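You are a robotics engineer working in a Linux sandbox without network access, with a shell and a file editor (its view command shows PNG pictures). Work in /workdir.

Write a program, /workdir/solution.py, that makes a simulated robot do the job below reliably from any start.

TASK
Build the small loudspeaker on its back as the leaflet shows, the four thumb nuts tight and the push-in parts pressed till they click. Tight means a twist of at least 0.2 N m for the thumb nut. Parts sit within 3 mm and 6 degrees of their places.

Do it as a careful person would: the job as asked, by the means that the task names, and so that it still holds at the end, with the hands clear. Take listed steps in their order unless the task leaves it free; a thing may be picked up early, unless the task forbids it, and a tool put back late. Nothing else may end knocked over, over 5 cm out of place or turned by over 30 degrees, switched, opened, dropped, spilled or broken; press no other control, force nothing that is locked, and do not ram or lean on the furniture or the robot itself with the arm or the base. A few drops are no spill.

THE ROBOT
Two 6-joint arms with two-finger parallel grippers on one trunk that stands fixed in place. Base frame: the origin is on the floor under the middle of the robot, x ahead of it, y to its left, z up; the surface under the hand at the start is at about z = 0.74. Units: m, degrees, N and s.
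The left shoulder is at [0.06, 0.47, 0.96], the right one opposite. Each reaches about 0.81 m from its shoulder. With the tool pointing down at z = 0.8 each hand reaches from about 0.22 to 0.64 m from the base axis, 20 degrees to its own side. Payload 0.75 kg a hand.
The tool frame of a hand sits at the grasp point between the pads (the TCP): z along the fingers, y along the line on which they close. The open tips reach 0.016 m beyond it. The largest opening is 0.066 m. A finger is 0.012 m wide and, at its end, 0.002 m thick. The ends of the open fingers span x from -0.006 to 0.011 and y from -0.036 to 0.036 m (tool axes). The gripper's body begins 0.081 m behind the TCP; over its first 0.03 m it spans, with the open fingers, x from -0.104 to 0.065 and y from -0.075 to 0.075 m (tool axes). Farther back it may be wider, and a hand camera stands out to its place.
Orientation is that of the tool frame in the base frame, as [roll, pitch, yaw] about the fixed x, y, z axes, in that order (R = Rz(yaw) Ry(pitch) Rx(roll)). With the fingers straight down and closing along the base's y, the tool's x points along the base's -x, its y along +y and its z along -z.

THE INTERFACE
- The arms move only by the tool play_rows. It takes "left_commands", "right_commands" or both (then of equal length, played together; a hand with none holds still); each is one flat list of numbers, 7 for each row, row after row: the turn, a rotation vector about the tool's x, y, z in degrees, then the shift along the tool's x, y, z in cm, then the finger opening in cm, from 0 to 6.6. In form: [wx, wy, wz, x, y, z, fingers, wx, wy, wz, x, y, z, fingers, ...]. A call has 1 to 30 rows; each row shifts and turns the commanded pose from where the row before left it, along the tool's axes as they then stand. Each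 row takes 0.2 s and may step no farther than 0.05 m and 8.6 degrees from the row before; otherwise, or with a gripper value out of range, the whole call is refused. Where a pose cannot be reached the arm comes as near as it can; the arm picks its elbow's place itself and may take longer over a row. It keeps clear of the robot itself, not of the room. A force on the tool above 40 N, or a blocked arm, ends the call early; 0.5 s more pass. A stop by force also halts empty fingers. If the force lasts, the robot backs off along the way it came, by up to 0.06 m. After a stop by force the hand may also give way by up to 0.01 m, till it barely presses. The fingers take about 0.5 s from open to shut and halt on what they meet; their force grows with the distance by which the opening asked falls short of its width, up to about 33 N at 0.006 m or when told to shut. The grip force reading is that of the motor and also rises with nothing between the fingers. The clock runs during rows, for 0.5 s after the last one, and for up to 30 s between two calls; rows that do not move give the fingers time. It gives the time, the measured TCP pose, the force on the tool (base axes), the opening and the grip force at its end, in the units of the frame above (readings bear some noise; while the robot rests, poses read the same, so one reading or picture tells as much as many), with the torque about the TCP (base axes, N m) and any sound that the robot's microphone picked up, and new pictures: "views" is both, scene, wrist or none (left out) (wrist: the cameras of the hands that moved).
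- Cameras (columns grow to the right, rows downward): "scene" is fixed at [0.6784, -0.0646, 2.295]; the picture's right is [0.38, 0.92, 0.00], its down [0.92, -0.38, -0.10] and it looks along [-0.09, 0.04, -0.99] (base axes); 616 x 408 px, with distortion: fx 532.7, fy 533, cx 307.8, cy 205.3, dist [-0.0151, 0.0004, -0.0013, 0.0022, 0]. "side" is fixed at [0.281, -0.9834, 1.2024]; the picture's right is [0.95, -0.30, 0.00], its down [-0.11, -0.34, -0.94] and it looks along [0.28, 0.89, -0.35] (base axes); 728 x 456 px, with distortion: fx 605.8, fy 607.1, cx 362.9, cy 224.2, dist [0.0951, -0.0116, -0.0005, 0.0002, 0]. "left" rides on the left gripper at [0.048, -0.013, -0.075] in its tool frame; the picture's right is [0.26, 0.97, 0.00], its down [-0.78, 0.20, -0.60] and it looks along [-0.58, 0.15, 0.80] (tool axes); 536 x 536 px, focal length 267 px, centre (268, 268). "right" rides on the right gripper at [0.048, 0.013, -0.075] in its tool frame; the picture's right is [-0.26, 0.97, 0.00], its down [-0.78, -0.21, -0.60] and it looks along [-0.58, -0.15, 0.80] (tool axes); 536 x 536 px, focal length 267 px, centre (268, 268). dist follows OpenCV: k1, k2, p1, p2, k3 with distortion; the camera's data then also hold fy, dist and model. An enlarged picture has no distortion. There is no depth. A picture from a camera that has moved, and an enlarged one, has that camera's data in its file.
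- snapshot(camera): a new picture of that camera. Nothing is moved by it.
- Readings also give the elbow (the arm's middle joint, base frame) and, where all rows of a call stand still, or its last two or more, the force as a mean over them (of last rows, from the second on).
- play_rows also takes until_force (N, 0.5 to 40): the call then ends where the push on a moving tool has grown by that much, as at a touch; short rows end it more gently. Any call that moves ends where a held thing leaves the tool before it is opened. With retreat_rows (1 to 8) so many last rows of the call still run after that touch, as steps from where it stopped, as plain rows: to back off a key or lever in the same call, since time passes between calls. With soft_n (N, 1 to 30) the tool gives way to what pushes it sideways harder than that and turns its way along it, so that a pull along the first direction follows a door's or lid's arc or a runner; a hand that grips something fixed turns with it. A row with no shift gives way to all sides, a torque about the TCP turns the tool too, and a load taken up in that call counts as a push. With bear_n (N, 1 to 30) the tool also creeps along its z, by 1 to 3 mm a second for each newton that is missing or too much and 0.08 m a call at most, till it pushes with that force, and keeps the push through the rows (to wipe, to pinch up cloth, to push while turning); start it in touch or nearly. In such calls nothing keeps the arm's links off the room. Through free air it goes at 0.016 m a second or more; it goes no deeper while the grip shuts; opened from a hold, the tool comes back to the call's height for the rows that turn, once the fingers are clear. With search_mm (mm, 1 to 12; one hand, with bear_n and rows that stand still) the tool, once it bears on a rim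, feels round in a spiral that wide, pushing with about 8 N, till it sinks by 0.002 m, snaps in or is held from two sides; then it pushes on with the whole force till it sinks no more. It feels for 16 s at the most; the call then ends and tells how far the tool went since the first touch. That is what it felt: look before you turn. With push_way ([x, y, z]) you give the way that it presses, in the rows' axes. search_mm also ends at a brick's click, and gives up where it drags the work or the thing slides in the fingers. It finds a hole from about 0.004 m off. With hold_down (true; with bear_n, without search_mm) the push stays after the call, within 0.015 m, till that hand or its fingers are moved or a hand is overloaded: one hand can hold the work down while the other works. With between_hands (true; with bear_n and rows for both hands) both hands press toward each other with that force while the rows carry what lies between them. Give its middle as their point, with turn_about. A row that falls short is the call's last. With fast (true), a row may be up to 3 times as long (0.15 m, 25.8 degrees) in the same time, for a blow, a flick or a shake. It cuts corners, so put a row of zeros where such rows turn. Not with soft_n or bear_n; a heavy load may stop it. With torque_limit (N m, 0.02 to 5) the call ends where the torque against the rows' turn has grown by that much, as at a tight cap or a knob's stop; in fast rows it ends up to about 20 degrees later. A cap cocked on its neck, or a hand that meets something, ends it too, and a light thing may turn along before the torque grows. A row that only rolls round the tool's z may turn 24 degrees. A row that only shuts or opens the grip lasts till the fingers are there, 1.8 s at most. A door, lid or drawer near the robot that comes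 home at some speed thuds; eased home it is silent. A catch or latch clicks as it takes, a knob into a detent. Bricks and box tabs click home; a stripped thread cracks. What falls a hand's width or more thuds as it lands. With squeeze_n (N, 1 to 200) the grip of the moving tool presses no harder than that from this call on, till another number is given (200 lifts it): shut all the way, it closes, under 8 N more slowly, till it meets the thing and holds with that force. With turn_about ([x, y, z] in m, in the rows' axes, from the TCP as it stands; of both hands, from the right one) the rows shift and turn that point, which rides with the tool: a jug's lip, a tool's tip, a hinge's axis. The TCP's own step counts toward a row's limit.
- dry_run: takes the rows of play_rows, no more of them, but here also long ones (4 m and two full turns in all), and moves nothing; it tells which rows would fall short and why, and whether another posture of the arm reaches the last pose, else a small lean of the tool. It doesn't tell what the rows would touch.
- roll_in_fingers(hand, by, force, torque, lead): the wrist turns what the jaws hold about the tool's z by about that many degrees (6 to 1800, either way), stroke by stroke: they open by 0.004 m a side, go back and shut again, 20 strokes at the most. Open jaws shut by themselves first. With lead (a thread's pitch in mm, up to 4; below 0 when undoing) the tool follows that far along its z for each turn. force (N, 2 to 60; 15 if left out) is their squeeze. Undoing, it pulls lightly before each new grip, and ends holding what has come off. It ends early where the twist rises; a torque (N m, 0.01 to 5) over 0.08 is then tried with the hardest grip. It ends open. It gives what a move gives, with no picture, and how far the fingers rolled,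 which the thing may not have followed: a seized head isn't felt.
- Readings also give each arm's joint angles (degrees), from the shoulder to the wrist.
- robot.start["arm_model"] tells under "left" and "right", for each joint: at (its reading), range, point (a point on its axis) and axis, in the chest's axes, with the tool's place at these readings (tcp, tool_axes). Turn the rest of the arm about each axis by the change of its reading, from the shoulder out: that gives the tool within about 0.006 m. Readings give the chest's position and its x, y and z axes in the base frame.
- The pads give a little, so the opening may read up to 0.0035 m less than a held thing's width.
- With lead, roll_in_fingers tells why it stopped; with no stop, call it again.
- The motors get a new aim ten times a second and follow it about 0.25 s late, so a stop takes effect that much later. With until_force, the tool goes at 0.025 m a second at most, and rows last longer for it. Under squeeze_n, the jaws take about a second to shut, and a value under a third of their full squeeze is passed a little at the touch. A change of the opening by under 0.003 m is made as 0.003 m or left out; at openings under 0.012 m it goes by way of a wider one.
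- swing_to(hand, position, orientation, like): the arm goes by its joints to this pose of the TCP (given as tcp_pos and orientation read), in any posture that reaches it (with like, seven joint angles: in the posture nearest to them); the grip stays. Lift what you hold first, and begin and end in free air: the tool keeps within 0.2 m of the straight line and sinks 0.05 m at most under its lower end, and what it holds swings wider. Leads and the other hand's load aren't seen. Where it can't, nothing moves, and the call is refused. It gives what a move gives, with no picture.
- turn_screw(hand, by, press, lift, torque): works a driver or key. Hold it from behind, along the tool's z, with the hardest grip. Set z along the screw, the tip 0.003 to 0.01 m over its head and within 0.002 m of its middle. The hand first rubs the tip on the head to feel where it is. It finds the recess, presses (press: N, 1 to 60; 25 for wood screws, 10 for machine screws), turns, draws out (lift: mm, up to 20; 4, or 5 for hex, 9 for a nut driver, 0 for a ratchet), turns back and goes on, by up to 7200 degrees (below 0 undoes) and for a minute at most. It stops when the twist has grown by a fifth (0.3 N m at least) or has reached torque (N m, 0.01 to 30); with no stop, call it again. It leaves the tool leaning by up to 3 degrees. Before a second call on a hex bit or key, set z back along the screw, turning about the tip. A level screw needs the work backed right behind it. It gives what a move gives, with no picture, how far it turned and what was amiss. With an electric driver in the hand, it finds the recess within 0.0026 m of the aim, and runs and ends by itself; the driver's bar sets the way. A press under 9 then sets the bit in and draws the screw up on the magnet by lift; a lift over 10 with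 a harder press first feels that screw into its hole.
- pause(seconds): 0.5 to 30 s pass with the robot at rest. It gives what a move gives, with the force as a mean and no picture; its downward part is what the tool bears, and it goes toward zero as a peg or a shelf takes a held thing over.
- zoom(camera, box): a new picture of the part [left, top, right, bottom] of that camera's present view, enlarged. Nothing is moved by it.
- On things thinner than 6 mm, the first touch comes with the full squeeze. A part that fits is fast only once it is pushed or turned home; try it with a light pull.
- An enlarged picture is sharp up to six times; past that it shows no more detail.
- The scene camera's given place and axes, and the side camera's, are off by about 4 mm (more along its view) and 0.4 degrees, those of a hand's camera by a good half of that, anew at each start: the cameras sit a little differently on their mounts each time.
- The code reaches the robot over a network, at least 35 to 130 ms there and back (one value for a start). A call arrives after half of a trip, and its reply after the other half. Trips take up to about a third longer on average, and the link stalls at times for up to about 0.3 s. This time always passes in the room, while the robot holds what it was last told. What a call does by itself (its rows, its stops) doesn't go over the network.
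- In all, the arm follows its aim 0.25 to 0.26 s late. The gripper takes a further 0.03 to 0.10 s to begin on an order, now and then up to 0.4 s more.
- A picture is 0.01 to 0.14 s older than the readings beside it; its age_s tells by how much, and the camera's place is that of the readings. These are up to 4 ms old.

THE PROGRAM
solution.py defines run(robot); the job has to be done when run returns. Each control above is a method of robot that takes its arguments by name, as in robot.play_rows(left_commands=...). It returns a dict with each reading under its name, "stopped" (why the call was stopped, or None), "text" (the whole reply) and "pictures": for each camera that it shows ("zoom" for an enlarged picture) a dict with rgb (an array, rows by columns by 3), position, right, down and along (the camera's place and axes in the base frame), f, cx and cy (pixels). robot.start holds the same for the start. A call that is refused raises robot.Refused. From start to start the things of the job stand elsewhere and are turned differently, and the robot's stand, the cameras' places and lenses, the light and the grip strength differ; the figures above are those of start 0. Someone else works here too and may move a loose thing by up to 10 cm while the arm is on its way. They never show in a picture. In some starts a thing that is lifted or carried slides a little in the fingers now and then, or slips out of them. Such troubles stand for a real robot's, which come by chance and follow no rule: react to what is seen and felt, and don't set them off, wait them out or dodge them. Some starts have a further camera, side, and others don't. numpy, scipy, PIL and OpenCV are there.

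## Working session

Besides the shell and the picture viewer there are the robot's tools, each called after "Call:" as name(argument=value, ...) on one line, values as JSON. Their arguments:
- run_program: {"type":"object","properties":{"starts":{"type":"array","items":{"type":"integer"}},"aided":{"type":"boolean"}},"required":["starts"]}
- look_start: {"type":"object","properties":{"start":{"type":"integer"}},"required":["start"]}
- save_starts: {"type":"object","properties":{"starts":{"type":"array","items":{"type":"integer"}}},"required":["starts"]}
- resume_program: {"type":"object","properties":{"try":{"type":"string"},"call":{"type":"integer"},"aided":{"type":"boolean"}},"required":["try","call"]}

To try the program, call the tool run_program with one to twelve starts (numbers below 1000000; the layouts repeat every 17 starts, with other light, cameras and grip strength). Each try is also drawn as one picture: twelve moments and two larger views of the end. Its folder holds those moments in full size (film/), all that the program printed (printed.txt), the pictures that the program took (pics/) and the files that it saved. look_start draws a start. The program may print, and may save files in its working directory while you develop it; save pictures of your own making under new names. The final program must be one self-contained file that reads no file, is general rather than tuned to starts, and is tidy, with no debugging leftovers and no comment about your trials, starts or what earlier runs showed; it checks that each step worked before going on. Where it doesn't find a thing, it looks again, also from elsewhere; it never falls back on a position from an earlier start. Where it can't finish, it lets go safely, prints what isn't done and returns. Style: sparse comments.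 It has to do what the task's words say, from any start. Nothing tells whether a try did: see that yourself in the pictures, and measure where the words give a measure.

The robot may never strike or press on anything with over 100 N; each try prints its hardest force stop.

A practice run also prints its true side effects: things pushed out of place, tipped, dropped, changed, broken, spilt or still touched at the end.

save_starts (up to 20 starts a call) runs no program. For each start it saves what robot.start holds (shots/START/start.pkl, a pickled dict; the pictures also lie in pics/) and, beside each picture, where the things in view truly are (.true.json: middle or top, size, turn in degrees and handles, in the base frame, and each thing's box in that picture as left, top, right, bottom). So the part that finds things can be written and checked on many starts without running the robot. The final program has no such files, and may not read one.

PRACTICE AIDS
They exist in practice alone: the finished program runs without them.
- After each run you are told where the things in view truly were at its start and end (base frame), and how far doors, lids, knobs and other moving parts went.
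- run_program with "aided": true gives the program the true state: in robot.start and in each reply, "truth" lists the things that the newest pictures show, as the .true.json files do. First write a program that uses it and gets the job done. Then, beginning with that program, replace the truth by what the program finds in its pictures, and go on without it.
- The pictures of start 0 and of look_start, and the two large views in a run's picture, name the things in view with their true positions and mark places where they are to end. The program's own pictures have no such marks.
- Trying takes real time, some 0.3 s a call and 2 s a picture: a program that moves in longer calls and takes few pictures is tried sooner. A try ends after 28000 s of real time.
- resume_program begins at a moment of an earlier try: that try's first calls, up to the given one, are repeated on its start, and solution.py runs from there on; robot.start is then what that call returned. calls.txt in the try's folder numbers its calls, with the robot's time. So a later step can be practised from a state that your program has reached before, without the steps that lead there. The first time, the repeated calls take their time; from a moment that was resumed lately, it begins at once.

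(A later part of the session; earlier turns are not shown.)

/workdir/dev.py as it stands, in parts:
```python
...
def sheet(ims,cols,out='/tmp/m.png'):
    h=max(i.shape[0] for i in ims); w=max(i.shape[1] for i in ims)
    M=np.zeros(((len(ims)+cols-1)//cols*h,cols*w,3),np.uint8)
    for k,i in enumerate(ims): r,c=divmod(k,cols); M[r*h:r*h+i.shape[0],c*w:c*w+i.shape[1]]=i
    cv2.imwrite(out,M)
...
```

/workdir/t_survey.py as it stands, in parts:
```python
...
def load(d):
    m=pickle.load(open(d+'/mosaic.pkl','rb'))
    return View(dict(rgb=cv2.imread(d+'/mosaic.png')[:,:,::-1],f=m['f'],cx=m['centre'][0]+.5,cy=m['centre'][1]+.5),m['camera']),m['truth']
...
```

```bash
cd /workdir && cat src/h_survey.py src/j_job.py src/z_debug.py
```

```text
# ---------------------------------------------------------------- finding the parts

AREA = np.array([[0.17, -0.76], [0.95, 0.72]])


def overhead_view(robot, correction, area=AREA):
    """Enlarged scene pictures, joined into one that looks straight down, 1 mm to a pixel."""
    whole = View(robot.start["pictures"]["scene"])
    camera = nudged(whole.camera, correction)
    size = np.round((area[1] - area[0])[::-1] / MM).astype(int)
    centre = (area[1] - camera[:2, 3])[::-1] / MM
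    view = View({"rgb": np.zeros((*size[::-1], 3)), "f": (camera[2, 3] - TABLE) / MM, "cx": centre[0], "cy": centre[1]},
                pose(camera[:3, 3], np.array([-EY, -EX, -EZ]).T))
    ground = view.on_plane(np.indices(size).T.reshape(-1, 2), TABLE)
    uv = whole.project(ground[::97])[0]
    low, high = np.maximum(uv.min(0) - 4, 0).astype(int), np.minimum(uv.max(0) + 4, whole.size).astype(int)
    magnify = norm(camera[:3, 3] - ground.mean(0)) / whole.f / (1.15 * MM)
    cuts = [np.linspace(a, b, int(np.ceil((b - a) * magnify / n)) + 1) for a, b, n in zip(low, high, whole.size)]
    total, weight = np.zeros_like(view.rgb), np.full(view.rgb.shape[:2], 1e-6, np.float32)
    for (left, right), (top, bottom) in itertools.product(*(zip(c, c[1:]) for c in cuts)):
        if ((uv > (left, top)) & (uv < (right, bottom))).all(1).mean() > 0.002:
            box = np.clip([left - 4, top - 4, right + 4, bottom + 4], 0, np.tile(whole.size, 2)).astype(int)
            picture = robot.zoom(camera="scene", box=box.tolist())["pictures"]["zoom"]
            tile = View(picture, nudged(camera_pose(picture), correction))
            at = np.float32(tile.project(ground)[0]).reshape(*weight.shape, 2)
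            share = np.clip(np.minimum(at, tile.size - 1 - at).min(2), 0, 12)
            total += cv2.remap(tile.rgb, at, None, cv2.INTER_LINEAR) * share[..., None]
            weight += share
    view.rgb = total / weight[..., None]
    return view


def resting(kind, tilt):
    """The pose of a part that rests on the table with its middle above the origin, tipped by this angle."""
    T = pose(R=turn(EY * tilt * DEG))
    X = apply(T, CLOUDS[kind])
    return shifted(T, np.r_[-(X.min(0) + X.max(0))[:2] / 2, TABLE - X[:, 2].min() + 0.005 * (kind == "baffle")])


def tones(ratio):
    """Lightness and two hues of colours that are given as multiples of the table's."""
    mix = np.float32([[0.33, 0.33, 0.33], [2.2, -2.2, 0], [0.7, 0.7, -1.4]])
    return np.log(np.clip(ratio, 0.12, None), dtype=np.float32) @ mix.T


class Survey:
    """Finds the parts in an overhead view by matching their likenesses, then their edges."""

    def __init__(self, view):
        self.view = view
        small = np.log(view.rgb[::4, ::4] + 4)
        middle = small[small.shape[0] // 4:, small.shape[1] // 8:-small.shape[1] // 8]
        wood = np.median((middle - middle.mean(2, keepdims=True)).reshape(-1, 3), axis=0)
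        woody = np.linalg.norm(small - small.mean(2, keepdims=True) - wood, axis=2) < 0.16
        woody = np.float32(woody & (small.mean(2) > np.median(middle.mean(2)) - 0.4))[..., None]
        ground = sum(w * cv2.GaussianBlur(np.dstack([small * woody, woody]), (0, 0), s) for s, w in ((7, 1), (35, 0.02)))
        ground = cv2.resize(np.exp(ground[..., :3] / (ground[..., 3:] + 1e-9)), tuple(view.size))
        self.tones = tones((view.rgb + 4) / ground)
        self.woody = cv2.resize(woody, tuple(view.size))
        self.maps = {cell: cv2.blur(self.tones, (cell, cell))[::cell, ::cell] for cell in (1, 2, 4)}
        self.explained = np.zeros(view.rgb.shape[:2], np.uint8)

    def pixels(self, kind, T):
        return outline_of(self.view.project(apply(T, CLOUDS[kind]))[0])

    def match(self, kind, T, reach, count=1):
        """Slides a part's likeness by up to reach (rows, columns); gives the best (score, pose) pairs."""
        uv = self.pixels(kind, T)
        cell = 4 if np.ptp(uv, axis=0).max() > 200 else 2 if kind not in ("nut", "knob") else 1
        low, high = ((uv.min(0) - 6) // cell).astype(int), ((uv.max(0) + 6) // cell).astype(int) + 2
        grid = np.indices(high - low).T
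        colour = self.view.render((grid + low).reshape(-1, 2) * cell, [(SHAPES[kind], T)])[1]
        likeness = cv2.GaussianBlur(tones(colour / WOOD).reshape(*grid.shape[:2], 3), (0, 0), 0.6)
        margin = np.array(reach[::-1]) // cell
        frame = np.float32([[1, 0, margin[0] - low[0]], [0, 1, margin[1] - low[1]]])
        patch = cv2.warpAffine(self.maps[cell], frame, tuple(high - low + 2 * margin), flags=cv2.INTER_NEAREST)
        cross = cv2.matchTemplate(patch, likeness, cv2.TM_CCORR)
        power = cv2.matchTemplate(patch ** 2, np.ones_like(likeness), cv2.TM_CCORR)
        own = (likeness ** 2).sum()
        score = cross / np.sqrt((power + 0.1 * own) * own / 1.1)
        found = []
        for _ in range(count):
            _, best, _, at = cv2.minMaxLoc(score)
            du, dv = (at - margin) * cell * MM * (1 - apply(T, CLOUDS[kind].mean(0))[2] / 1.5 + TABLE / 1.5)
            found.append((best, shifted(T, (-dv, -du, 0))))
            cv2.circle(score, at, int(max(high - low) * 0.5), 0, -1)
        return found

    def plausible(self, kind, T):
        """Whether a part would lie here on bare table, clear of what has been found already."""
        body, ring = np.zeros((2, *self.explained.shape), np.uint8)
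        corners = np.int32(self.pixels(kind, T))
        cv2.polylines(ring, [corners], True, 1, 50)
        cv2.fillConvexPoly(body, corners, 1)
        ring = (ring > body) & (self.explained == 0)
        return body.any() and self.explained[body > 0].mean() < 0.45 and self.woody[ring].mean() > 0.4

    def candidates(self, kind, tilt, count):
        rest = resting(kind, tilt)
        span = 0 if tilt % 180 == 0 and not SHAPES[kind].boxes else 180 if kind == "block" else 360
        step = 10 if kind in ("cabinet", "baffle") else 20
        found = []
        for y, yaw in itertools.product((-0.5, 0, 0.5), range(0, span + (not span), step)):
            T = flat_pose(AREA[:, 0].mean(), y, 0, yaw * DEG) @ rest
            found += self.match(kind, T, (360, 260), 2 * count + (2 if span else 8))
        places = []
        for score, T in sorted(found, key=lambda f: -f[0]):
            middle = (T @ inv(rest))[:3, 3]
            if score > 0.25 and len(places) < 2 * count + 2 and all(norm(middle - p) > 0.025 for p in self.tried):
                self.tried.append(middle)
                if self.plausible(kind, T):
                    places.append(T @ inv(rest))
        return [self.refine(kind, place, rest, span) for place in places]

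    def refine(self, kind, place, rest, span):
        """The best pose near a place, with its worth; a part's two ends are told apart here."""
        results = []
        for flip in (0, 180) if span == 360 else (0,):
            score, T = max((self.match(kind, place @ flat_pose(0, 0, 0, (flip + a) * DEG) @ rest, (16, 16))[0]
                            for a in ((-10, -5, 0, 5, 10) if span else (0,))), key=lambda f: f[0])
            cov = spread(4, 4, 4, 3, 3, 3) if kind == "baffle" else spread(3, 3, 0.3, 0.2, 0.2, 4)
            fit = self.view.fit(SHAPES[kind], T, cov, reach=8 if SHAPES[kind].boxes else 4)
            results.append((score + 0.5 * fit.quality, fit.pose, score, fit.quality))
        log("cand", kind, results[0][1][:2, 3], [np.round(r[2:], 2) for r in results])  #D
        return max(results, key=lambda r: r[0])[:2]

    def explain(self, kind, T):
        cv2.fillConvexPoly(self.explained, np.int32(self.pixels(kind, T)), 1)

    def find(self, kind, count, tilts):
        found = []
        for tilt in tilts:
            self.tried = []
            found += self.candidates(kind, tilt, count)
        parts = []
        for worth, T in sorted(found, key=lambda f: -f[0]):
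            if worth > 0.6 and len(parts) < count and self.plausible(kind, T):
                parts.append(Part(kind, T))
                self.explain(kind, T)
                log("found", kind, T[:3, 3], round(worth, 2))  #D
        return parts


# ---------------------------------------------------------------- the job

class Job:
    def __init__(self, robot):
        self.robot = robot
        self.arms = [Arm(robot, side) for side in HANDS]
        self.bench, self.calibration = Bench(self.arms), Calibration(self.arms)
        self.cabinet = self.anchor = None

    # ------------------------------------------------------------ moving about

    def park(self, arm):
        if not arm.parked:
            inward = -np.sign(arm.shoulder[1])
            T = pose(arm.shoulder + (0, 0.29 * inward, 0.03), turn(EZ * inward * 90 * DEG) @ DOWN)
            self.travel(arm, T, 0)
            arm.parked = True

    def travel(self, arm, T, above=0.06):
        """Takes the tool over everything in between to a place above T."""
        other = self.arms[arm is self.arms[0]]
        if T[0, 3] > STAND[0]:
            self.park(other)
        cloud = hand_cloud(arm.gap if arm.load else arm.opening)
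        if arm.load:
            cloud = np.vstack([cloud, apply(arm.hold, arm.load.cloud)])
        here = arm.pose
        for height in np.arange(0.76, 1.06, 0.012):
            start = arm.drawn_in(shifted(here, EZ * max(0, height - here[2, 3])))
            end = arm.drawn_in(shifted(T, EZ * max(above, height - T[2, 3])))
            qa, qb = inverse(arm.side, start), inverse(arm.side, end)
            steps = int(np.abs((qb - qa) * (1, 1, 1, 0.5, 0.5, 0.5)).max() / (3 * DEG)) + 2
            way = (apply(forward(arm.side, q)[0], cloud) for q in np.linspace(qa, qb, steps))
            if all(X[:, 2].min() > TABLE + 0.03 and self.bench.clearance(np.vstack([X, X - 0.016 * EZ]), [arm.load]) > 0.012
                   for X in way):
                break
        arm.rise(start[2, 3] - here[2, 3] - 0.008)
        arm.swing(end)

    # ------------------------------------------------------------ looking

    def see_work(self, view):
        """Finds the cabinet, or the baffle once that covers it."""
        lift = flat_pose(0, 0, 0 if self.anchor is self.cabinet else RIM * MM)
        others = self.bench.others(view, self.anchor)
        for shift, twist in ((0, 0), (6, 2)):
            self.calibration.loosen(shift, twist)
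            T = self.calibration.see_work(view, self.anchor.shape, others)
            if T is not None:
                self.set_work(T @ inv(lift))
                return True
        return False

    def set_work(self, T):
        self.cabinet.pose = T
        for part in self.bench.parts:
            if part.seat is not None:
                part.pose = T @ part.seat

    def see_part(self, view, part, shift, twist):
        loose = spread(shift, shift, 6, 5, 5, twist) if part.kind == "baffle" else spread(shift, shift, 0.7, 0.5, 0.5, twist)
        cov = loose + self.calibration.doubt(view, part.place) + spread(1, 1, 1, 0.3, 0.3, 0)
        fit = view.find(part.shape, part.pose, cov, self.bench.others(view, part))
        if fit.quality > 0.5:
            part.pose = fit.pose
        return fit.quality > 0.5

    def see_load(self, view):
        """Finds where the held part sits in the fingers; it may have slid since it was taken."""
        arm, part = view.arm, view.arm.load
        part.pose = expected = arm.pose @ arm.taken
        A = carry(part.place - apply(arm.pose, PAD)) @ both(arm.pose[:3, :3])
        others = self.bench.others(view, part)
        fit = view.find(part.shape, expected, A @ spread(1.2, 0.5, 1, 1, 1.5, 1) @ A.T, others, 0.5)
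        if fit.quality < 0.75:
            slid = view.find(part.shape, expected, A @ spread(4, 0.8, 4, 3, 8, 3) @ A.T, others)
            if slid.quality > max(fit.quality + 0.12, 0.55):
                fit, arm.taken = slid, inv(arm.pose) @ slid.pose
                log("SLID")  #D
        if fit.quality > 0.45:
            arm.hold = inv(arm.pose) @ fit.pose
            log("hold", part.kind, (arm.hold[:3, 3] * 1000).round(1), arm.hold[:3, 2])  #D
        part.pose = arm.pose @ arm.hold
        return fit.quality > 0.45

    def calibrate(self, arm):
        """Looks at the cabinet from a few sides, which tells the errors of the arm's joints."""
        toward = bearing(self.cabinet.place - arm.shoulder)
        reach = min(0.5, arm.radius(self.cabinet.place) - 0.06)
        seen = 0
        for back, aside, spin, tilt in ((0.04, 0, 0, 0), (0, 0.13, -60, 12), (0, -0.13, 60, 12), (0.1, 0, 20, -12)):
            p = arm.shoulder + level(toward) * (reach - back) + level(toward + 90 * DEG) * aside
            R = turn(EZ * (toward + spin * DEG)) @ turn(EY * tilt * DEG) @ DOWN
            self.travel(arm, pose((p[0], p[1], TABLE + 0.21), R), 0)
            seen += self.see_work(arm.look())
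            if seen == 1:
                self.calibration.see_fingers(arm)
        if seen < 2:
            raise Trouble(f"the {arm.side} hand's camera does not find the cabinet")

    # ------------------------------------------------------------ handling

    def take(self, part, grasp):
        arm, grip = grasp.arm, grasp.grip
        arm.set_fingers(grip.opening)
        aimed = part.pose @ grasp.taking
        height = max(0.04, apply(part.pose, part.cloud)[:, 2].max() - aimed[2, 3] + 0.035)
        self.travel(arm, aimed, height + 0.025)
        arm.descend(arm.drawn_in(shifted(aimed, EZ * height)), 0.025)
        view = arm.look()
        if not (self.see_work(view) if part is self.cabinet else self.see_part(view, part, 6, 5)):
            raise Trouble(f"the {part.kind} is not where it was")
        T = part.pose @ grasp.taking
        for _ in range(3):
            miss = arm.descend(T)
            if norm(miss[:2]) < 0.002 and abs(miss[2]) < 0.002:
                break
        arm.set_fingers(0, grip.squeeze)
        log("GRIP", part.kind, "gap", arm.gap * 1000, "width", grip.width * 1000)  #D
        if not -0.008 < arm.gap - grip.width < 0.004:
            raise Trouble(f"the fingers did not close on the {part.kind}")
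        slip = inv(T) @ arm.pose
        arm.load, arm.hold = part, inv(grasp.tool @ pose(slip[:3, 3] * (1, 0, 1), slip[:3, :3]))
        arm.taken = arm.hold

    def lift(self, arm):
        arm.rise(0.03)
        if not self.see_load(arm.look()):
            log("LOAD NOT SEEN")  #D

    def let_go(self, arm, opening):
        part, arm.load = arm.load, None
        part.pose = arm.pose @ arm.hold
        arm.set_fingers(opening)
        arm.rise(max(0.02, apply(part.pose, part.cloud)[:, 2].max() - arm.pose[2, 3] + 0.025))

    def put_down(self, grasp, rest):
        arm, part = grasp.arm, grasp.arm.load
        T = rest @ inv(arm.hold)
        self.travel(arm, T)
        arm.descend(shifted(T, EZ * 0.012))
        arm.sink(0.015 + max(0, arm.pose[2, 3] - T[2, 3] - 0.012))
        self.let_go(arm, grasp.grip.opening)
        part.pose = pose((*part.place[:2], rest[2, 3]), rest[:3, :3])

    def relay(self, part, fitters):
        plan = self.bench.relay(part, fitters)
        if plan is None:
            raise Trouble(f"no hand can get at the {part.kind}")
        grasp, rest = plan
        log("RELAY", part.kind, grasp.arm.side, "tilt", grasp.tilt / DEG, "pen", grasp.grip.penalty, part.place, rest[:3, 3], rest[:3, 2])  #D
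        self.take(part, grasp)
        self.lift(grasp.arm)
        self.put_down(grasp, rest)
        grasp.arm.look(); truth_of(self, part.kind)  #D

    def move_cabinet(self):
        cabinet, bench = self.cabinet, self.bench
        site = bench.site(cabinet)
        log("SITE", site[:3, 3], bearing(site[:3, 0]) / DEG)  #D
        bench.reserved = bench.swept(cabinet, site)
        for part in bench.in_the_way(bench.reserved):
            seats = [np.array(seat) * MM for kind, seat in SEATS if kind == part.kind]
            self.relay(part, {arm for seat in seats for arm in bench.fitters(part.kind, site, seat)})
        bench.reserved = None
        for _ in range(5):
            miss = offset(site, cabinet.pose)
            log("CABINET miss", miss[:3] * 1000, miss[5] / DEG)  #D
            if norm(miss[:2]) < 0.008 and abs(miss[5]) < 4 * DEG:
                break
            rough = abs(miss[5]) > 20 * DEG or norm(miss[:2]) > 0.1
            grasp, way = bench.haul(cabinet, shifted(site, EX * 0.02 * rough))
            arm = grasp.arm
            log("HAUL", arm.side, grasp.grip.point, grasp.tilt / DEG, len(way))  #D
            self.take(cabinet, grasp)
            first = arm.command @ inv(arm.aim(way[0] @ grasp.tool))
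            arm.play(*((first @ arm.aim(T @ grasp.tool), 0.012) for T in way[1:]))
            arm.play((nudged(arm.command, offset(way[-1] @ grasp.tool, arm.pose) * (1, 1, 0, 0, 0, 1)), 0.008))
            self.let_go(arm, grasp.grip.opening)
            cabinet.pose = self.calibration.work = flat_pose(*cabinet.place[:2], TABLE, bearing(cabinet.pose[:3, 0]))
            self.calibration.loosen(12, 6)
            self.view_work(arm)
            truth_of(self, "cabinet")  #D

    def view_work(self, arm):
        toward = bearing(self.cabinet.place - arm.shoulder)
        p = self.cabinet.place - level(toward) * 0.05 + EZ * 0.21
        self.travel(arm, pose(p, turn(EZ * toward) @ DOWN), 0)
        if not self.see_work(arm.look()):
            raise Trouble("the cabinet is not where it was")

    # ------------------------------------------------------------ fitting

    def align(self, arm, S):
        """Holds the load just above its seat, lined up by the hand's camera."""
        part = arm.load
        hover = shifted(S, EZ * ((FIRST_TOUCH[part.kind] + 4) * MM - S[2, 3]))
        self.travel(arm, self.cabinet.pose @ hover @ inv(arm.hold))
        for k in range(6):
            view = arm.look()
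            self.see_load(view)
            self.see_work(view)
            T = self.cabinet.pose @ hover @ inv(arm.hold)
            miss = offset(arm.pose @ arm.hold, self.cabinet.pose @ hover)
            log("ALIGN", part.kind, k, *mmdeg(miss))  #D
            truth_of(self, part.kind)  #D
            if k and norm(miss[:2]) < (0.0005 + 0.0001 * k) and abs(miss[2]) < 0.003:
                break
            arm.descend(T, learning=1 / (1 + 0.5 * k))

    def height_of_load(self, arm, S):
        return (inv(self.cabinet.pose @ S) @ arm.pose @ arm.hold)[2, 3]

    def fit_in(self, arm, S, grip):
        part = arm.load
        self.align(arm, S)
        arm.sink(self.height_of_load(arm, S) + 0.003)
        log("SUNK", part.kind, self.height_of_load(arm, S) * 1000)  #D
        self.finish(arm, S, grip)
        part.seat = S
        self.set_work(self.cabinet.pose)

    def install(self, kind, seat):
        bench = self.bench
        fitters = bench.fitters(kind, self.cabinet.pose, seat)
        for _ in range(5):
            part = min(bench.loose(kind), key=lambda p: bench.work_left(p.place, p.pose[:3, 2], fitters))
            grasp = bench.direct(part, self.cabinet.pose, seat)
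            if grasp is None:
                self.relay(part, fitters)
                continue
            log("INSTALL", kind, grasp.arm.side, part.place)  #D
            S = bench.seat_for(part, grasp, self.cabinet.pose, seat)[1]
            self.take(part, grasp)
            self.lift(grasp.arm)
            self.fit_in(grasp.arm, S, grasp.grip)
            if kind == "baffle":
                self.anchor, self.calibration.work = part, self.calibration.work @ S
                self.calibration.loosen(1, 0.4)
            return


import pickle, time, base64, traceback
np.set_printoptions(precision=3, suppress=True, linewidth=200)
FITS, CALLS = [], [0]
LOG = []
def log(*a):
    LOG.append(' '.join(str(np.round(x, 3) if isinstance(x, (float, np.ndarray)) else x) for x in (CALLS[0], *a)))
def flush():
    open('log.txt', 'w').write('\n'.join(LOG) + '\n'); pickle.dump(FITS, open('fits.pkl', 'wb'))
def register():
    import sys, types
    m = sys.modules['sol'] = types.ModuleType('sol')
    for k, v in list(globals().items()):
        if isinstance(v, type) and v.__module__ == __name__: v.__module__ = 'sol'; setattr(m, k, v)
def resume(robot):
    register()
    if not RESUME: return None
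    job = pickle.loads(base64.b64decode(RESUME[1])); CALLS[0] = RESUME[0]; attach(job, robot); return job
def log_fit(view, shape, prior, fit, others):
    name = lambda s: ([k for k, v in SHAPES.items() if v is s] + ['fingers'])[0]
    d = offset(fit.pose, prior)
    log('fit', len(FITS), name(shape), 'q', round(fit.quality, 2), 'n', fit.count, *mmdeg(d))
    FITS.append(dict(call=CALLS[0], key=view.key, camera=view.camera, kind=name(shape), prior=prior, pose=fit.pose, quality=fit.quality,
                     gap=view.arm.gap if view.arm else None, tool=view.arm.pose if view.arm else None, others=[(name(s), T) for s, T in others]))
KIND = {'speaker cabinet': 'cabinet', 'damping block': 'block', 'speaker baffle': 'baffle', 'crossover board': 'board', 'thumb nut': 'nut', 'woofer': 'woofer', 'tweeter': 'tweeter', 'bass vent': 'vent', 'level knob': 'knob'}
def truepose(t):
    k = KIND[t['name']]; c = np.array(t['centre'])
    if t['tilt'] > 45:
        R = turn(EZ * (t['yaw'] + 180) * DEG) @ turn(EY * t['tilt'] * DEG); return pose(c - R[:, 2] * t['size'][2] / 2, R)
    return flat_pose(c[0], c[1], c[2] - t['size'][2] / 2 if k == 'baffle' else t['foot_top_z'][0], t['yaw'] * DEG)
class Counted:
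    def __init__(s, robot): s.robot, s.start, s.Refused, s.truth = robot, robot.start, robot.Refused, robot.start.get('truth')
    def __getattr__(s, n):
        def f(**kw):
            CALLS[0] += 1
            r = getattr(s.robot, n)(**kw)
            if r.get('truth'): s.truth = r['truth']
            return r
        return f
def checkpoint(job, tag):
    robot = job.robot
    for o in (job, *job.arms): o.robot = None
    for p in job.bench.parts: p.shape = None
    pickle.dump(job, open(f'ck_{CALLS[0]}.pkl', 'wb'))
    attach(job, robot)
    log('CHECKPOINT', tag); flush()
def attach(job, robot):
    for o in (job, *job.arms): o.robot = robot
    for p in job.bench.parts: p.shape = SHAPES[p.kind]
def truth_of(job, kind):
    for t in job.robot.truth or []:
        if KIND.get(t['name']) == kind: log('TRUTH', kind, t['centre'], t['yaw'], t['tilt'], t['foot_top_z'])
def mmdeg(d): return [' '.join('%.1f' % x for x in v).join('[]') for v in (d[:3] * 1000, d[3:] / DEG)]
def log_call(arm, r):
    extra = [l for l in r['text'].splitlines() if not l.startswith(('left_', 'right_', 'chest', 'time_s')) or len(l) > 90]
    log('call', arm.side[0], r['time_s'], (arm.reading[:3, 3] * 1000).round(1), round(arm.gap * 1000, 1), r[arm.side + '_ft_force'], r[arm.side + '_ft_torque'][2], r[arm.side + '_joint angles'][-1], *extra)
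```

```bash
cd /workdir && cat x1.py x2.py x3.py t_survey.py sim_plan.py crop.py dev.py; ls runs
```

```text
def finish(self, arm, S, grip):
    part = arm.load
    arm.look(); truth_of(self, part.kind)
    if part.kind in ('board','block'):
        arm.stay(8, bear_n=10 if part.kind=='board' else 4); log('BORE', self.height_of_load(arm, S) * 1000)
    self.let_go(arm, grip.opening)
    arm.look(); truth_of(self, part.kind); truth_of(self,'cabinet')
Job.finish = finish
def run(robot):
    robot = Counted(robot)
    try:
        register(); job = Job(robot)
        rng = np.random.default_rng(1)
        job.bench.parts = [Part(KIND[t['name']], shifted(truepose(t), rng.normal(size=3) * (.003, .003, 0))) for t in robot.truth if t['name'] in KIND]
        job.cabinet = job.anchor = job.bench.of_kind('cabinet')[0]
        job.calibration.work = job.cabinet.pose; job.calibration.loosen(8, 1.5)
        for arm in job.arms: job.calibrate(arm)
        truth_of(job, 'cabinet'); log(job.calibration.work[:3,3]*1000)
        checkpoint(job, 'calibrated')
        job.move_cabinet()
        for kind, seat in SEATS[:4]:
            checkpoint(job, kind)
            job.install(kind, np.array(seat) * MM)
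        checkpoint(job, 'end')
    except Exception: log(traceback.format_exc()); print(traceback.format_exc()[-300:])
    flush()
def finish(self, arm, S, grip):
    part = arm.load
    r = self.robot.play_rows(**{arm.side+'_commands':[0]*7*2}, bear_n=22, search_mm=3); arm.take(r); log([k for k in r if not k.startswith(('left','right','chest'))])
    log('PRESSED', self.height_of_load(arm, S) * 1000)
    arm.look(); truth_of(self, part.kind)
    arm.swing(arm.pose)
    self.let_go(arm, grip.opening)
    arm.look(); truth_of(self, part.kind); truth_of(self,'cabinet')
def fit_in(self, arm, S, grip):
    part = arm.load
    self.align(arm, S)
    arm.sink(0.005)
    self.finish(arm, S, grip)
    part.seat = S
    self.set_work(self.cabinet.pose)
Job.finish = finish; Job.fit_in=fit_in
def run(robot):
    robot = Counted(robot)
    try:
        job = resume(robot); arm = job.arms[1]; CALLS[0]=270
        def rows(R, **kw):
            r = robot.play_rows(right_commands=[float(x) for row in R for x in row], **kw); arm.take(r); return r
        rows([[0,0,0,0,0,0,3.4]]+[[0,0,-24,0,0,0,3.4]]*8+[[0]*7])
        for k in range(16):
            r=rows([[0,0,8,0,0,0,0]], torque_limit=0.5)
            if r['right_ft_torque'][2]>0.45 or r['stopped']: break
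        arm.look(); truth_of(job,'nut'); truth_of(job,'cabinet')
        arm.set_fingers(0.04); arm.swing(shifted(arm.pose,EZ*0.03))
        nut=arm.load; arm.load=None; nut.seat=pose(np.array(SEATS[4][1])*MM); job.set_work(job.cabinet.pose)
        for kind, seat in [SEATS[k] for k in (8,9,12,10)]:
            checkpoint(job, kind)
            try: job.install(kind, np.array(seat) * MM)
            except Trouble: log(traceback.format_exc())
        checkpoint(job, 'end')
    except Exception: log(traceback.format_exc()); print(traceback.format_exc()[-300:])
    flush()
def run(robot):
    robot = Counted(robot)
    try:
        register(); job = Job(robot)
        job.bench.parts = [Part(KIND[t['name']], truepose(t)) for t in robot.truth if t['name'] in KIND]
        for arm in job.arms: job.park(arm)
        t=time.process_time(); v=overhead_view(robot, np.zeros(6)); log('cpu',time.process_time()-t)
        cv2.imwrite('mosaic.png', v.rgb[:,:,::-1]); robot.snapshot(camera='scene')
        pickle.dump(dict(f=v.f,centre=v.centre,camera=v.camera,truth=robot.truth),open('mosaic.pkl','wb'))
        if CLOSE:
            job.bench.parts = [Part(KIND[t['name']], truepose(t)) for t in robot.truth if t['name'] in KIND]
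            job.cabinet = job.anchor = job.bench.of_kind('cabinet')[0]
            job.calibration.work = job.cabinet.pose; job.calibration.loosen(1, 0.4)
            out=[]
            for arm in job.arms:
                todo=[p for k in ('tweeter','knob','vent','nut') for p in sorted(job.bench.of_kind(k),key=lambda p:arm.radius(p.place))[:1] if 0.33<arm.radius(p.place)<0.56]
                if not todo: continue
                job.calibrate(arm)
                for p in todo:
                    for spin in (-110,0,110):
                        T=pose(p.place*(1,1,0)+EZ*(TABLE+0.085),turn(EZ*(bearing(p.place-arm.shoulder)+spin*DEG))@DOWN)
                        job.travel(arm,T,0); arm.stay(1)
                        view=arm.look(); uv=view.project(p.place+EZ*0.015)[0].astype(int)
                        pic=robot.zoom(camera=arm.side,box=np.clip(np.r_[uv-85,uv+85],0,535).tolist())['pictures']['zoom']
                        out.append(dict(kind=p.kind,pose=p.pose,camera=view.camera,tool=arm.pose,gap=arm.gap,pic={k:pic[k] for k in ('rgb','f','cx','cy')},plain=dict(rgb=view.rgb.astype(np.uint8),f=view.f,cx=268,cy=268)))
                pickle.dump(out,open('close.pkl','wb'))
    except Exception: log(traceback.format_exc()); print(traceback.format_exc()[-300:])
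    flush()
exec(open('/workdir/dev.py').read())
from multiprocessing import Pool
cv2.setNumThreads(1)
log_fit=lambda *a:None
def load(d):
    m=pickle.load(open(d+'/mosaic.pkl','rb'))
    return View(dict(rgb=cv2.imread(d+'/mosaic.png')[:,:,::-1],f=m['f'],cx=m['centre'][0]+.5,cy=m['centre'][1]+.5),m['camera']),m['truth']
def one(d):
    LOG.clear(); t0=time.process_time(); v,truth=load(d); s=Survey(v); out=[d[-2:]]; ims=[]; shift=np.zeros(2)
    for kind,n,tilts in (('cabinet',1,[0]),('baffle',1,[0]),('woofer',1,[0]),('board',1,[0]),('vent',2,[85]),('tweeter',1,[0]),('block',2,[0]),('nut',4,[0]),('knob',1,[0])):
        P=s.find(kind,n,tilts); TT=[truepose(t) for t in truth if KIND.get(t['name'])==kind]
        worth=[l.split()[-1] for l in LOG if 'found '+kind in l]
        for p,w in zip(P,worth):
            T=min(TT,key=lambda T:norm(T[:2,3]-p.place[:2])); e=(p.place-T[:3,3])[:2]*1000
            if kind=='cabinet': shift=e
            ax=2 if kind=='vent' else 0
            a=0 if p.round and p.upright else wrap(bearing(p.pose[:3,ax])-bearing(T[:3,ax]),np.pi if kind=='block' else 2*np.pi)/DEG
            bad=norm(e-shift)>14 or abs(a)>6
            out.append(f'{kind[:3]} {w}'+(f' BAD{p.place[:2]}{norm(e-shift):.0f}mm,{a:.0f}d' if bad else ''))
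        if len(P)<len(TT): out.append(f'MISS {kind}')
    open(d+'/survey.txt','w').write('\n'.join(LOG))
    return ' '.join(out)+f' {time.process_time()-t0:.0f}s'
if __name__=='__main__':
    ds=sorted(glob.glob('runs/019*')+glob.glob('runs/020*')); ds=[d for d in ds if len(sys.argv)<2 or d[-2:] in sys.argv[1:]]
    for l in Pool(2).imap(one,ds): print(l)
exec(open('dev.py').read())
log=lambda *a:None
ims=[]
for n in [int(a) for a in sys.argv[1:]] or range(17):
    t0=time.time(); R=FakeRobot(n); arms=[Arm(R,h) for h in HANDS]; B=Bench(arms); B.parts=true_parts(n); cab=B.of_kind('cabinet')[0]
    first=[Part(p.kind,p.pose) for p in B.parts]; goal=B.site(cab); B.reserved=B.swept(cab,goal); out=[]; lines=[(B.reserved,(200,200,0))]
    def move(p,fit):
        o=B.relay(p,fit)
        if o is None: out.append(p.kind+':NONE%d'%len(B.varied_grasps(p))); return False
        g,rest=o; out.append(f'{p.kind}>{g.arm.side[0]}{abs(g.tilt)/DEG:.0f}'+(f'({g.grip.penalty})' if g.grip.penalty else '')); lines.append(([p.place,rest[:3,3]],COL[p.kind])); p.pose=rest; return True
    for p in B.in_the_way(B.reserved):
        move(p,list({a for k,s in SEATS if k==p.kind for a in B.fitters(k,goal,np.array(s)*MM)}))
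    for k in range(4):
        if norm(offset(goal,cab.pose))<.01: break
        o=B.haul(cab,goal)
        if o is None: out.append('HAUL NONE'); cab.pose=goal; break
        out.append(f'haul:{o[0].arm.side[0]}{len(o[1])}'); cab.pose=o[1][-1]
    B.reserved=None
    for kind,seat in SEATS:
        seat=np.array(seat)*MM; fit=B.fitters(kind,cab.pose,seat)
        for k in range(5):
            if not B.loose(kind): out.append(kind+' missing'); break
            p=min(B.loose(kind),key=lambda p:B.work_left(p.place,p.pose[:3,2],fit)); g=B.direct(p,cab.pose,seat)
            if g: p.seat=B.seat_for(p,g,cab.pose,seat)[1]; p.pose=cab.pose@p.seat; out.append(kind.upper()[:2]+g.arm.side[0]); break
            if not move(p,fit): break
        else: out.append(kind+':LOOP')
        if kind=='baffle' and p.seat is None: p.seat=pose(seat); p.pose=cab.pose@p.seat
    print(n,goal[:2,3],round(bearing(goal[:2,0])/DEG),'turn',round(offset(goal,first[[p.kind for p in first].index('cabinet')].pose)[5]/DEG),' '.join(out),round(time.time()-t0),'s')
    ims.append(plan_picture(first+[cab],lines,label=str(n)))
sheet(ims,4)
"""crop.py rundir cols size call[:raw] ...: crops round the fitted non-anchor part, raw beside overlay"""
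exec(open('/workdir/dev.py').read())
log_fit=lambda *a:None
def getfit(d,c,k=0):
    F=[f for f in pickle.load(open(d+'/fits.pkl','rb')) if f['call']==c][k]
    fn=[f for f in glob.glob(d+'/pics/*.json') if 'true' not in f and (lambda j:np.allclose(j['position'],F['key'][0]) and j['age_s']==F['key'][1] and j['cx']==F['key'][2])(json.load(open(f)))][-1][:-4]+'png'
    v=View(loadpic(fn),F['camera'])
    if F['gap'] is not None: v.fingers=[(fingers_shape(F['gap']),F['tool'])]
    return v,F
if __name__=='__main__':
    d=sys.argv[1]; ims=[]; size=int(sys.argv[3])
    for a in sys.argv[4:]:
        c,k=(a+':0').split(':')[:2]; v,F=getfit(d,int(c),int(k)); sh=SHAPES[F['kind']]
        uv=v.project(apply(F['pose'],CLOUDS[F['kind']]))[0]; c0=(uv.min(0)+uv.max(0))/2; w=np.ptp(uv,axis=0).max()*.6; s=size/2/w
        im=cv2.warpAffine((255*(v.rgb[:,:,::-1]/255)**.7).astype(np.uint8),np.array([[s,0,size/2-s*c0[0]],[0,s,size/2-s*c0[1]]]),(size,size),flags=cv2.INTER_CUBIC); ims.append(im.copy())
        P,nn,st=v.edges(sh,F['pose'],[(SHAPES[k],T) for k,T in F['others']]); u=v.project(apply(F['pose'],P))[0]; pl,di=v.candidates(u,nn,st,3,.7); ok=((np.abs(pl)<1.2)*di).max(1)>.2
        for p,o in zip((u-c0)*s+size/2,ok): cv2.circle(im,tuple(int(x) for x in p*16),20,(0,255,0) if o else (255,0,255),-1,cv2.LINE_AA,4)
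        ims.append(im)
    sheet(ims,int(sys.argv[2]))
import pickle,json,glob,os,sys,time
for f in sorted(glob.glob('/workdir/src/[a-z]_*.py')): exec(open(f).read())
np.set_printoptions(precision=2, suppress=True, linewidth=200)
KIND={'speaker cabinet':'cabinet','damping block':'block','speaker baffle':'baffle','crossover board':'board','thumb nut':'nut','woofer':'woofer','tweeter':'tweeter','bass vent':'vent','level knob':'knob'}
def loadpic(f):
    p=json.load(open(f[:-3]+'json')); p['rgb']=cv2.imread(f)[:,:,::-1].copy(); return p
def truepose(t):
    k=KIND[t['name']]; c=np.array(t['centre'])
    if k=='vent' and t['tilt']>45:
        R=turn(EZ*(t['yaw']+180)*DEG)@turn(EY*t['tilt']*DEG); return pose(c-R[:,2]*.0255,R)
    return flat_pose(c[0],c[1],c[2]-t['size'][2]/2 if k=='baffle' else t['foot_top_z'][0],t['yaw']*DEG)
def draw(v,items,scale=1,crop=None):
    im=cv2.resize(v.rgb.astype(np.uint8)[:,:,::-1],None,fx=scale,fy=scale,interpolation=cv2.INTER_CUBIC).copy()
    U=[]
    for shape,T,others in items:
        P,n,st=v.edges(shape,T,others)
        if len(P)==0: continue
        uv=v.project(apply(T,P))[0]; pl,di=v.candidates(uv,n,st,3,.7); ok=((np.abs(pl)<1.2)*di).max(1)>.2
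        U.append((uv+.5)*scale)
        for u,o in zip((uv+.5)*scale-.5,ok): cv2.circle(im,tuple(int(x) for x in u*16),14,(0,255,0) if o else (255,0,255),-1,cv2.LINE_AA,4)
    if crop and not U: return cv2.resize(im,(crop,crop))
    if crop and U:
        U=np.vstack(U); c=(U.min(0)+U.max(0))/2; w=np.ptp(U,axis=0).max()*.6+10
        s=crop/2/w; im=cv2.warpAffine(im,np.array([[s,0,crop/2-s*c[0]],[0,s,crop/2-s*c[1]]]),(crop,crop),flags=cv2.INTER_AREA)
    return im
def sheet(ims,cols,out='/tmp/m.png'):
    h=max(i.shape[0] for i in ims); w=max(i.shape[1] for i in ims)
    M=np.zeros(((len(ims)+cols-1)//cols*h,cols*w,3),np.uint8)
    for k,i in enumerate(ims): r,c=divmod(k,cols); M[r*h:r*h+i.shape[0],c*w:c*w+i.shape[1]]=i
    cv2.imwrite(out,M)
def tcp(r,h): return pose(r[h+'_tcp_pos'],Rotation.from_euler('xyz',r[h+'_orientation'],degrees=True).as_matrix())
def run_views(d):
    """yield (index, camera name, picture, last reading)"""
    L=pickle.load(open(d+'/log.pkl','rb')); fs=sorted(glob.glob(d+'/pics/*.png')); last=L[0][2]
    J={f:json.load(open(f[:-3]+'json')) for f in fs}
    for i,(n,kw,r) in enumerate(L):
        if 'left_tcp_pos' in r: last=r
        for c,p in r['pictures'].items():
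            for f in fs:
                if f.endswith(c+'.png') and np.allclose(J[f]['position'],p['position']) and J[f]['cx']==p['cx'] and J[f]['age_s']==p['age_s']:
                    yield i,kw.get('camera',c),f,last,L[0][2]; break
from scipy.spatial import cKDTree
def bundle(kind,views,poses,cov,iters=(5,5,4,3,2,2),fixed=(),priors=None):
    par=dict(PAR[kind]); keys=[k for k in par if k not in fixed]; par0=dict(par); priors=priors or list(poses)
    for reach in iters:
        s=make(kind,par); S=[make(kind,{**par,k:par[k]+1e-3}) for k in keys]
        Hs=np.eye(len(keys))*.05; gs=np.array([par0[k]-par[k] for k in keys])*.05; Q=[]
        for i,v in enumerate(views):
            F=v.fit(s,priors[i],cov,start=poses[i],reach=4); T=poses[i]=F.pose; Q.append(F.quality)
            P,n,st=v.edges(s,T)
            if len(P)<8: continue
            X=apply(T,P); pl,di=v.candidates(v.project(X)[0],n,st,int(reach*v.zoom+1),.7*v.zoom**.5)
            vote=di/(1+(pl/(reach*.5*v.zoom))**2)**2; k=vote.argmax(1); rows=np.arange(len(P)); miss=pl[rows,k]; w=vote[rows,k]
            J=v.jacobian(X,T[:3,3],n); eye=apply(inv(T),v.camera[:3,3]); pit=lambda p:4.0*norm(p-eye)/v.f
            idx=cKDTree(s.outline(eye,pit)[0]).query(P)[1]; N0=len(s.outline(eye,pit)[0])
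            K=[]
            for s2 in S:
                O=s2.outline(eye,pit)[0]; dP=(O[idx] if len(O)==N0 else O[cKDTree(O).query(P)[1]])-P
                dP[np.linalg.norm(dP,axis=1)>5e-6]=0
                K.append(((dP/1e-3)@T[:3,:3].T*J[:,:3]).sum(1))
            K=np.array(K).T; A=(J.T*w)@J+np.linalg.inv(cov); B=(J.T*w)@K; Ai=np.linalg.inv(A)
            Hs+=(K.T*w)@K-B.T@Ai@B; gs+=K.T@(w*miss)-B.T@Ai@(J.T@(w*miss))
        d=np.linalg.solve(Hs,gs)
        for k,x in zip(keys,d): par[k]+=np.clip(x,-2,2)
    print(kind,'q',round(np.mean(Q),2),', '.join(f'{k}={par[k]:.2f}' for k in par))
    return par
View.zoom=1
def rect(v,T,z,x0,x1,y0,y1,k=5,grid=10):
    X,Y=np.meshgrid(np.arange(x0,x1,1/k),np.arange(y1,y0,-1/k))
    uv=v.project(apply(T,np.stack([X,Y,0*X+z],-1)*MM))[0].astype(np.float32)
    im=cv2.remap(v.rgb.astype(np.uint8)[:,:,::-1],uv,None,cv2.INTER_CUBIC)
    return im
def gridon(im,x0,x1,y0,y1,k,grid=10):
    for x in range(int(np.ceil(x0/grid))*grid,int(x1),grid):
        for y in range(int(np.ceil(y0/grid))*grid,int(y1),grid): cv2.circle(im,(int((x-x0)*k),int((y1-y)*k)),1,(255,255,0),-1)
        cv2.putText(im,str(x),(int((x-x0)*k)-10,10),0,.35,(255,255,255))
    for y in range(int(np.ceil(y0/grid))*grid,int(y1),grid): cv2.putText(im,str(y),(0,int((y1-y)*k)+4),0,.35,(255,255,255))
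    return im
def scene_view(p):
    if 'dist' in p:
        K=np.array([[p['f'],0,p['cx']-.5],[0,p['fy'],p['cy']-.5],[0,0,1]]); K2=K.copy(); K2[1,1]=p['f']
        p=dict(p,rgb=cv2.undistort(p['rgb'],K,np.array(p['dist'],float),None,K2))
    return View(p)

class FakeRobot:
    def __init__(s,n): s.start=pickle.load(open(f'/workdir/shots/{n}/start.pkl','rb'))
def true_parts(n):
    th={}
    for f in glob.glob(f'/workdir/shots/{n}/pics/*.true.json'):
        for t in json.load(open(f))['things']: th[(t['name'],tuple(t['centre']))]=t
    return [Part(KIND[t['name']],truepose(t)) for t in th.values() if t['name'] in KIND]
COL={'cabinet':(0,60,130),'baffle':(60,60,60),'block':(150,150,150),'board':(0,150,0),'nut':(0,190,230),'woofer':(0,0,0),'tweeter':(200,0,0),'vent':(0,0,255),'knob':(255,0,255)}
def plan_picture(parts,lines=(),k=400,label=''):
    im=np.full((int(.75*k),int(1.3*k),3),255,np.uint8); P=lambda p:(int((.65-p[1])*k),int((.9-p[0])*k))
    for h in HANDS: cv2.circle(im,P(SHOULDER[h]),int(.57*k),(0,200,0),1)
    for p in parts:
        cv2.polylines(im,[np.array([P(x) for x in outline_of(apply(p.pose,p.cloud))])],True,COL[p.kind],2)
        if p.kind in('cabinet','baffle'): cv2.circle(im,P(apply(p.pose,[-.05,0,0])),int(.045*k),COL[p.kind],1)
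    for pts,c in lines: cv2.polylines(im,[np.array([P(x) for x in pts])],len(pts)>2,c,1)
    cv2.putText(im,label,(5,20),0,.6,(0,0,0),2); return im
002_start0
003_start0
004_start1
004_start13
004_start3
005_start7
006_start14
007_start13
008_start1
008_start13
008_start4
008_start7
008_start9
009_start2
010_start14
010_start9
011_start14
011_start9
012_start9
013_start9
014_start9
015_start9
016_start9
017_start9
018_start9
019_start18
019_start19
019_start20
019_start21
019_start22
020_start23
020_start24
020_start25
020_start26
020_start27
020_start28
020_start29
020_start30
020_start31
020_start32
020_start33
020_start34
```

View /workdir/start0/pics/000_scene.png

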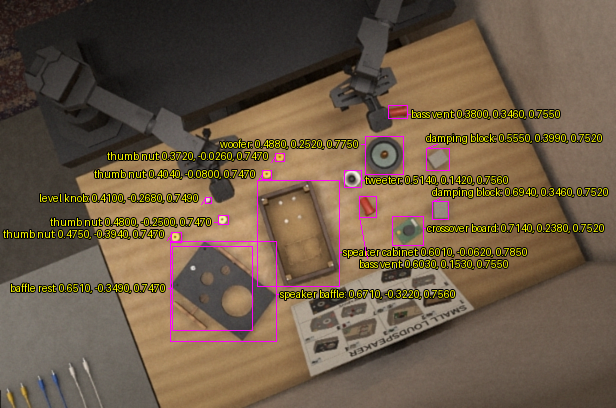

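```bash
cd /workdir && cat > t20.py <<'EOF'
exec(open('/workdir/dev.py').read())
log_fit=lambda *a:None
D=[]
for d in sorted(glob.glob('runs/019*')):
    if os.path.exists(d+'/close.pkl'):
        for c in pickle.load(open(d+'/close.pkl','rb')): c['run']=d[-2:]; D.append(c)
print([(c['run'],c['kind']) for c in D])
pickle.dump(D,open('/tmp/close.pkl','wb'))
ims=[]
for kind in ('tweeter','knob','vent','nut'):
    L=[c for c in D if c['kind']==kind]
    for c in L[::max(1,len(L)//5)][:5]:
        ims.append(cv2.resize(c['pic']['rgb'][:,:,::-1].astype(np.uint8),(340,340),interpolation=cv2.INTER_AREA))
sheet(ims,5)
EOF
python3 t20.py
```

```text
[('18', 'vent'), ('18', 'vent'), ('18', 'vent'), ('19', 'tweeter'), ('19', 'tweeter'), ('19', 'tweeter'), ('19', 'vent'), ('19', 'vent'), ('19', 'vent'), ('19', 'nut'), ('19', 'nut'), ('19', 'nut'), ('19', 'nut'), ('19', 'nut'), ('19', 'nut'), ('20', 'tweeter'), ('20', 'tweeter'), ('20', 'tweeter'), ('20', 'nut'), ('20', 'nut'), ('20', 'nut'), ('20', 'knob'), ('20', 'knob'), ('20', 'knob'), ('20', 'nut'), ('20', 'nut'), ('20', 'nut'), ('21', 'vent'), ('21', 'vent'), ('21', 'vent'), ('21', 'nut'), ('21', 'nut'), ('21', 'nut'), ('22', 'tweeter'), ('22', 'tweeter'), ('22', 'tweeter'), ('22', 'vent'), ('22', 'vent'), ('22', 'vent'), ('22', 'nut'), ('22', 'nut'), ('22', 'nut'), ('22', 'knob'), ('22', 'knob'), ('22', 'knob')]
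```

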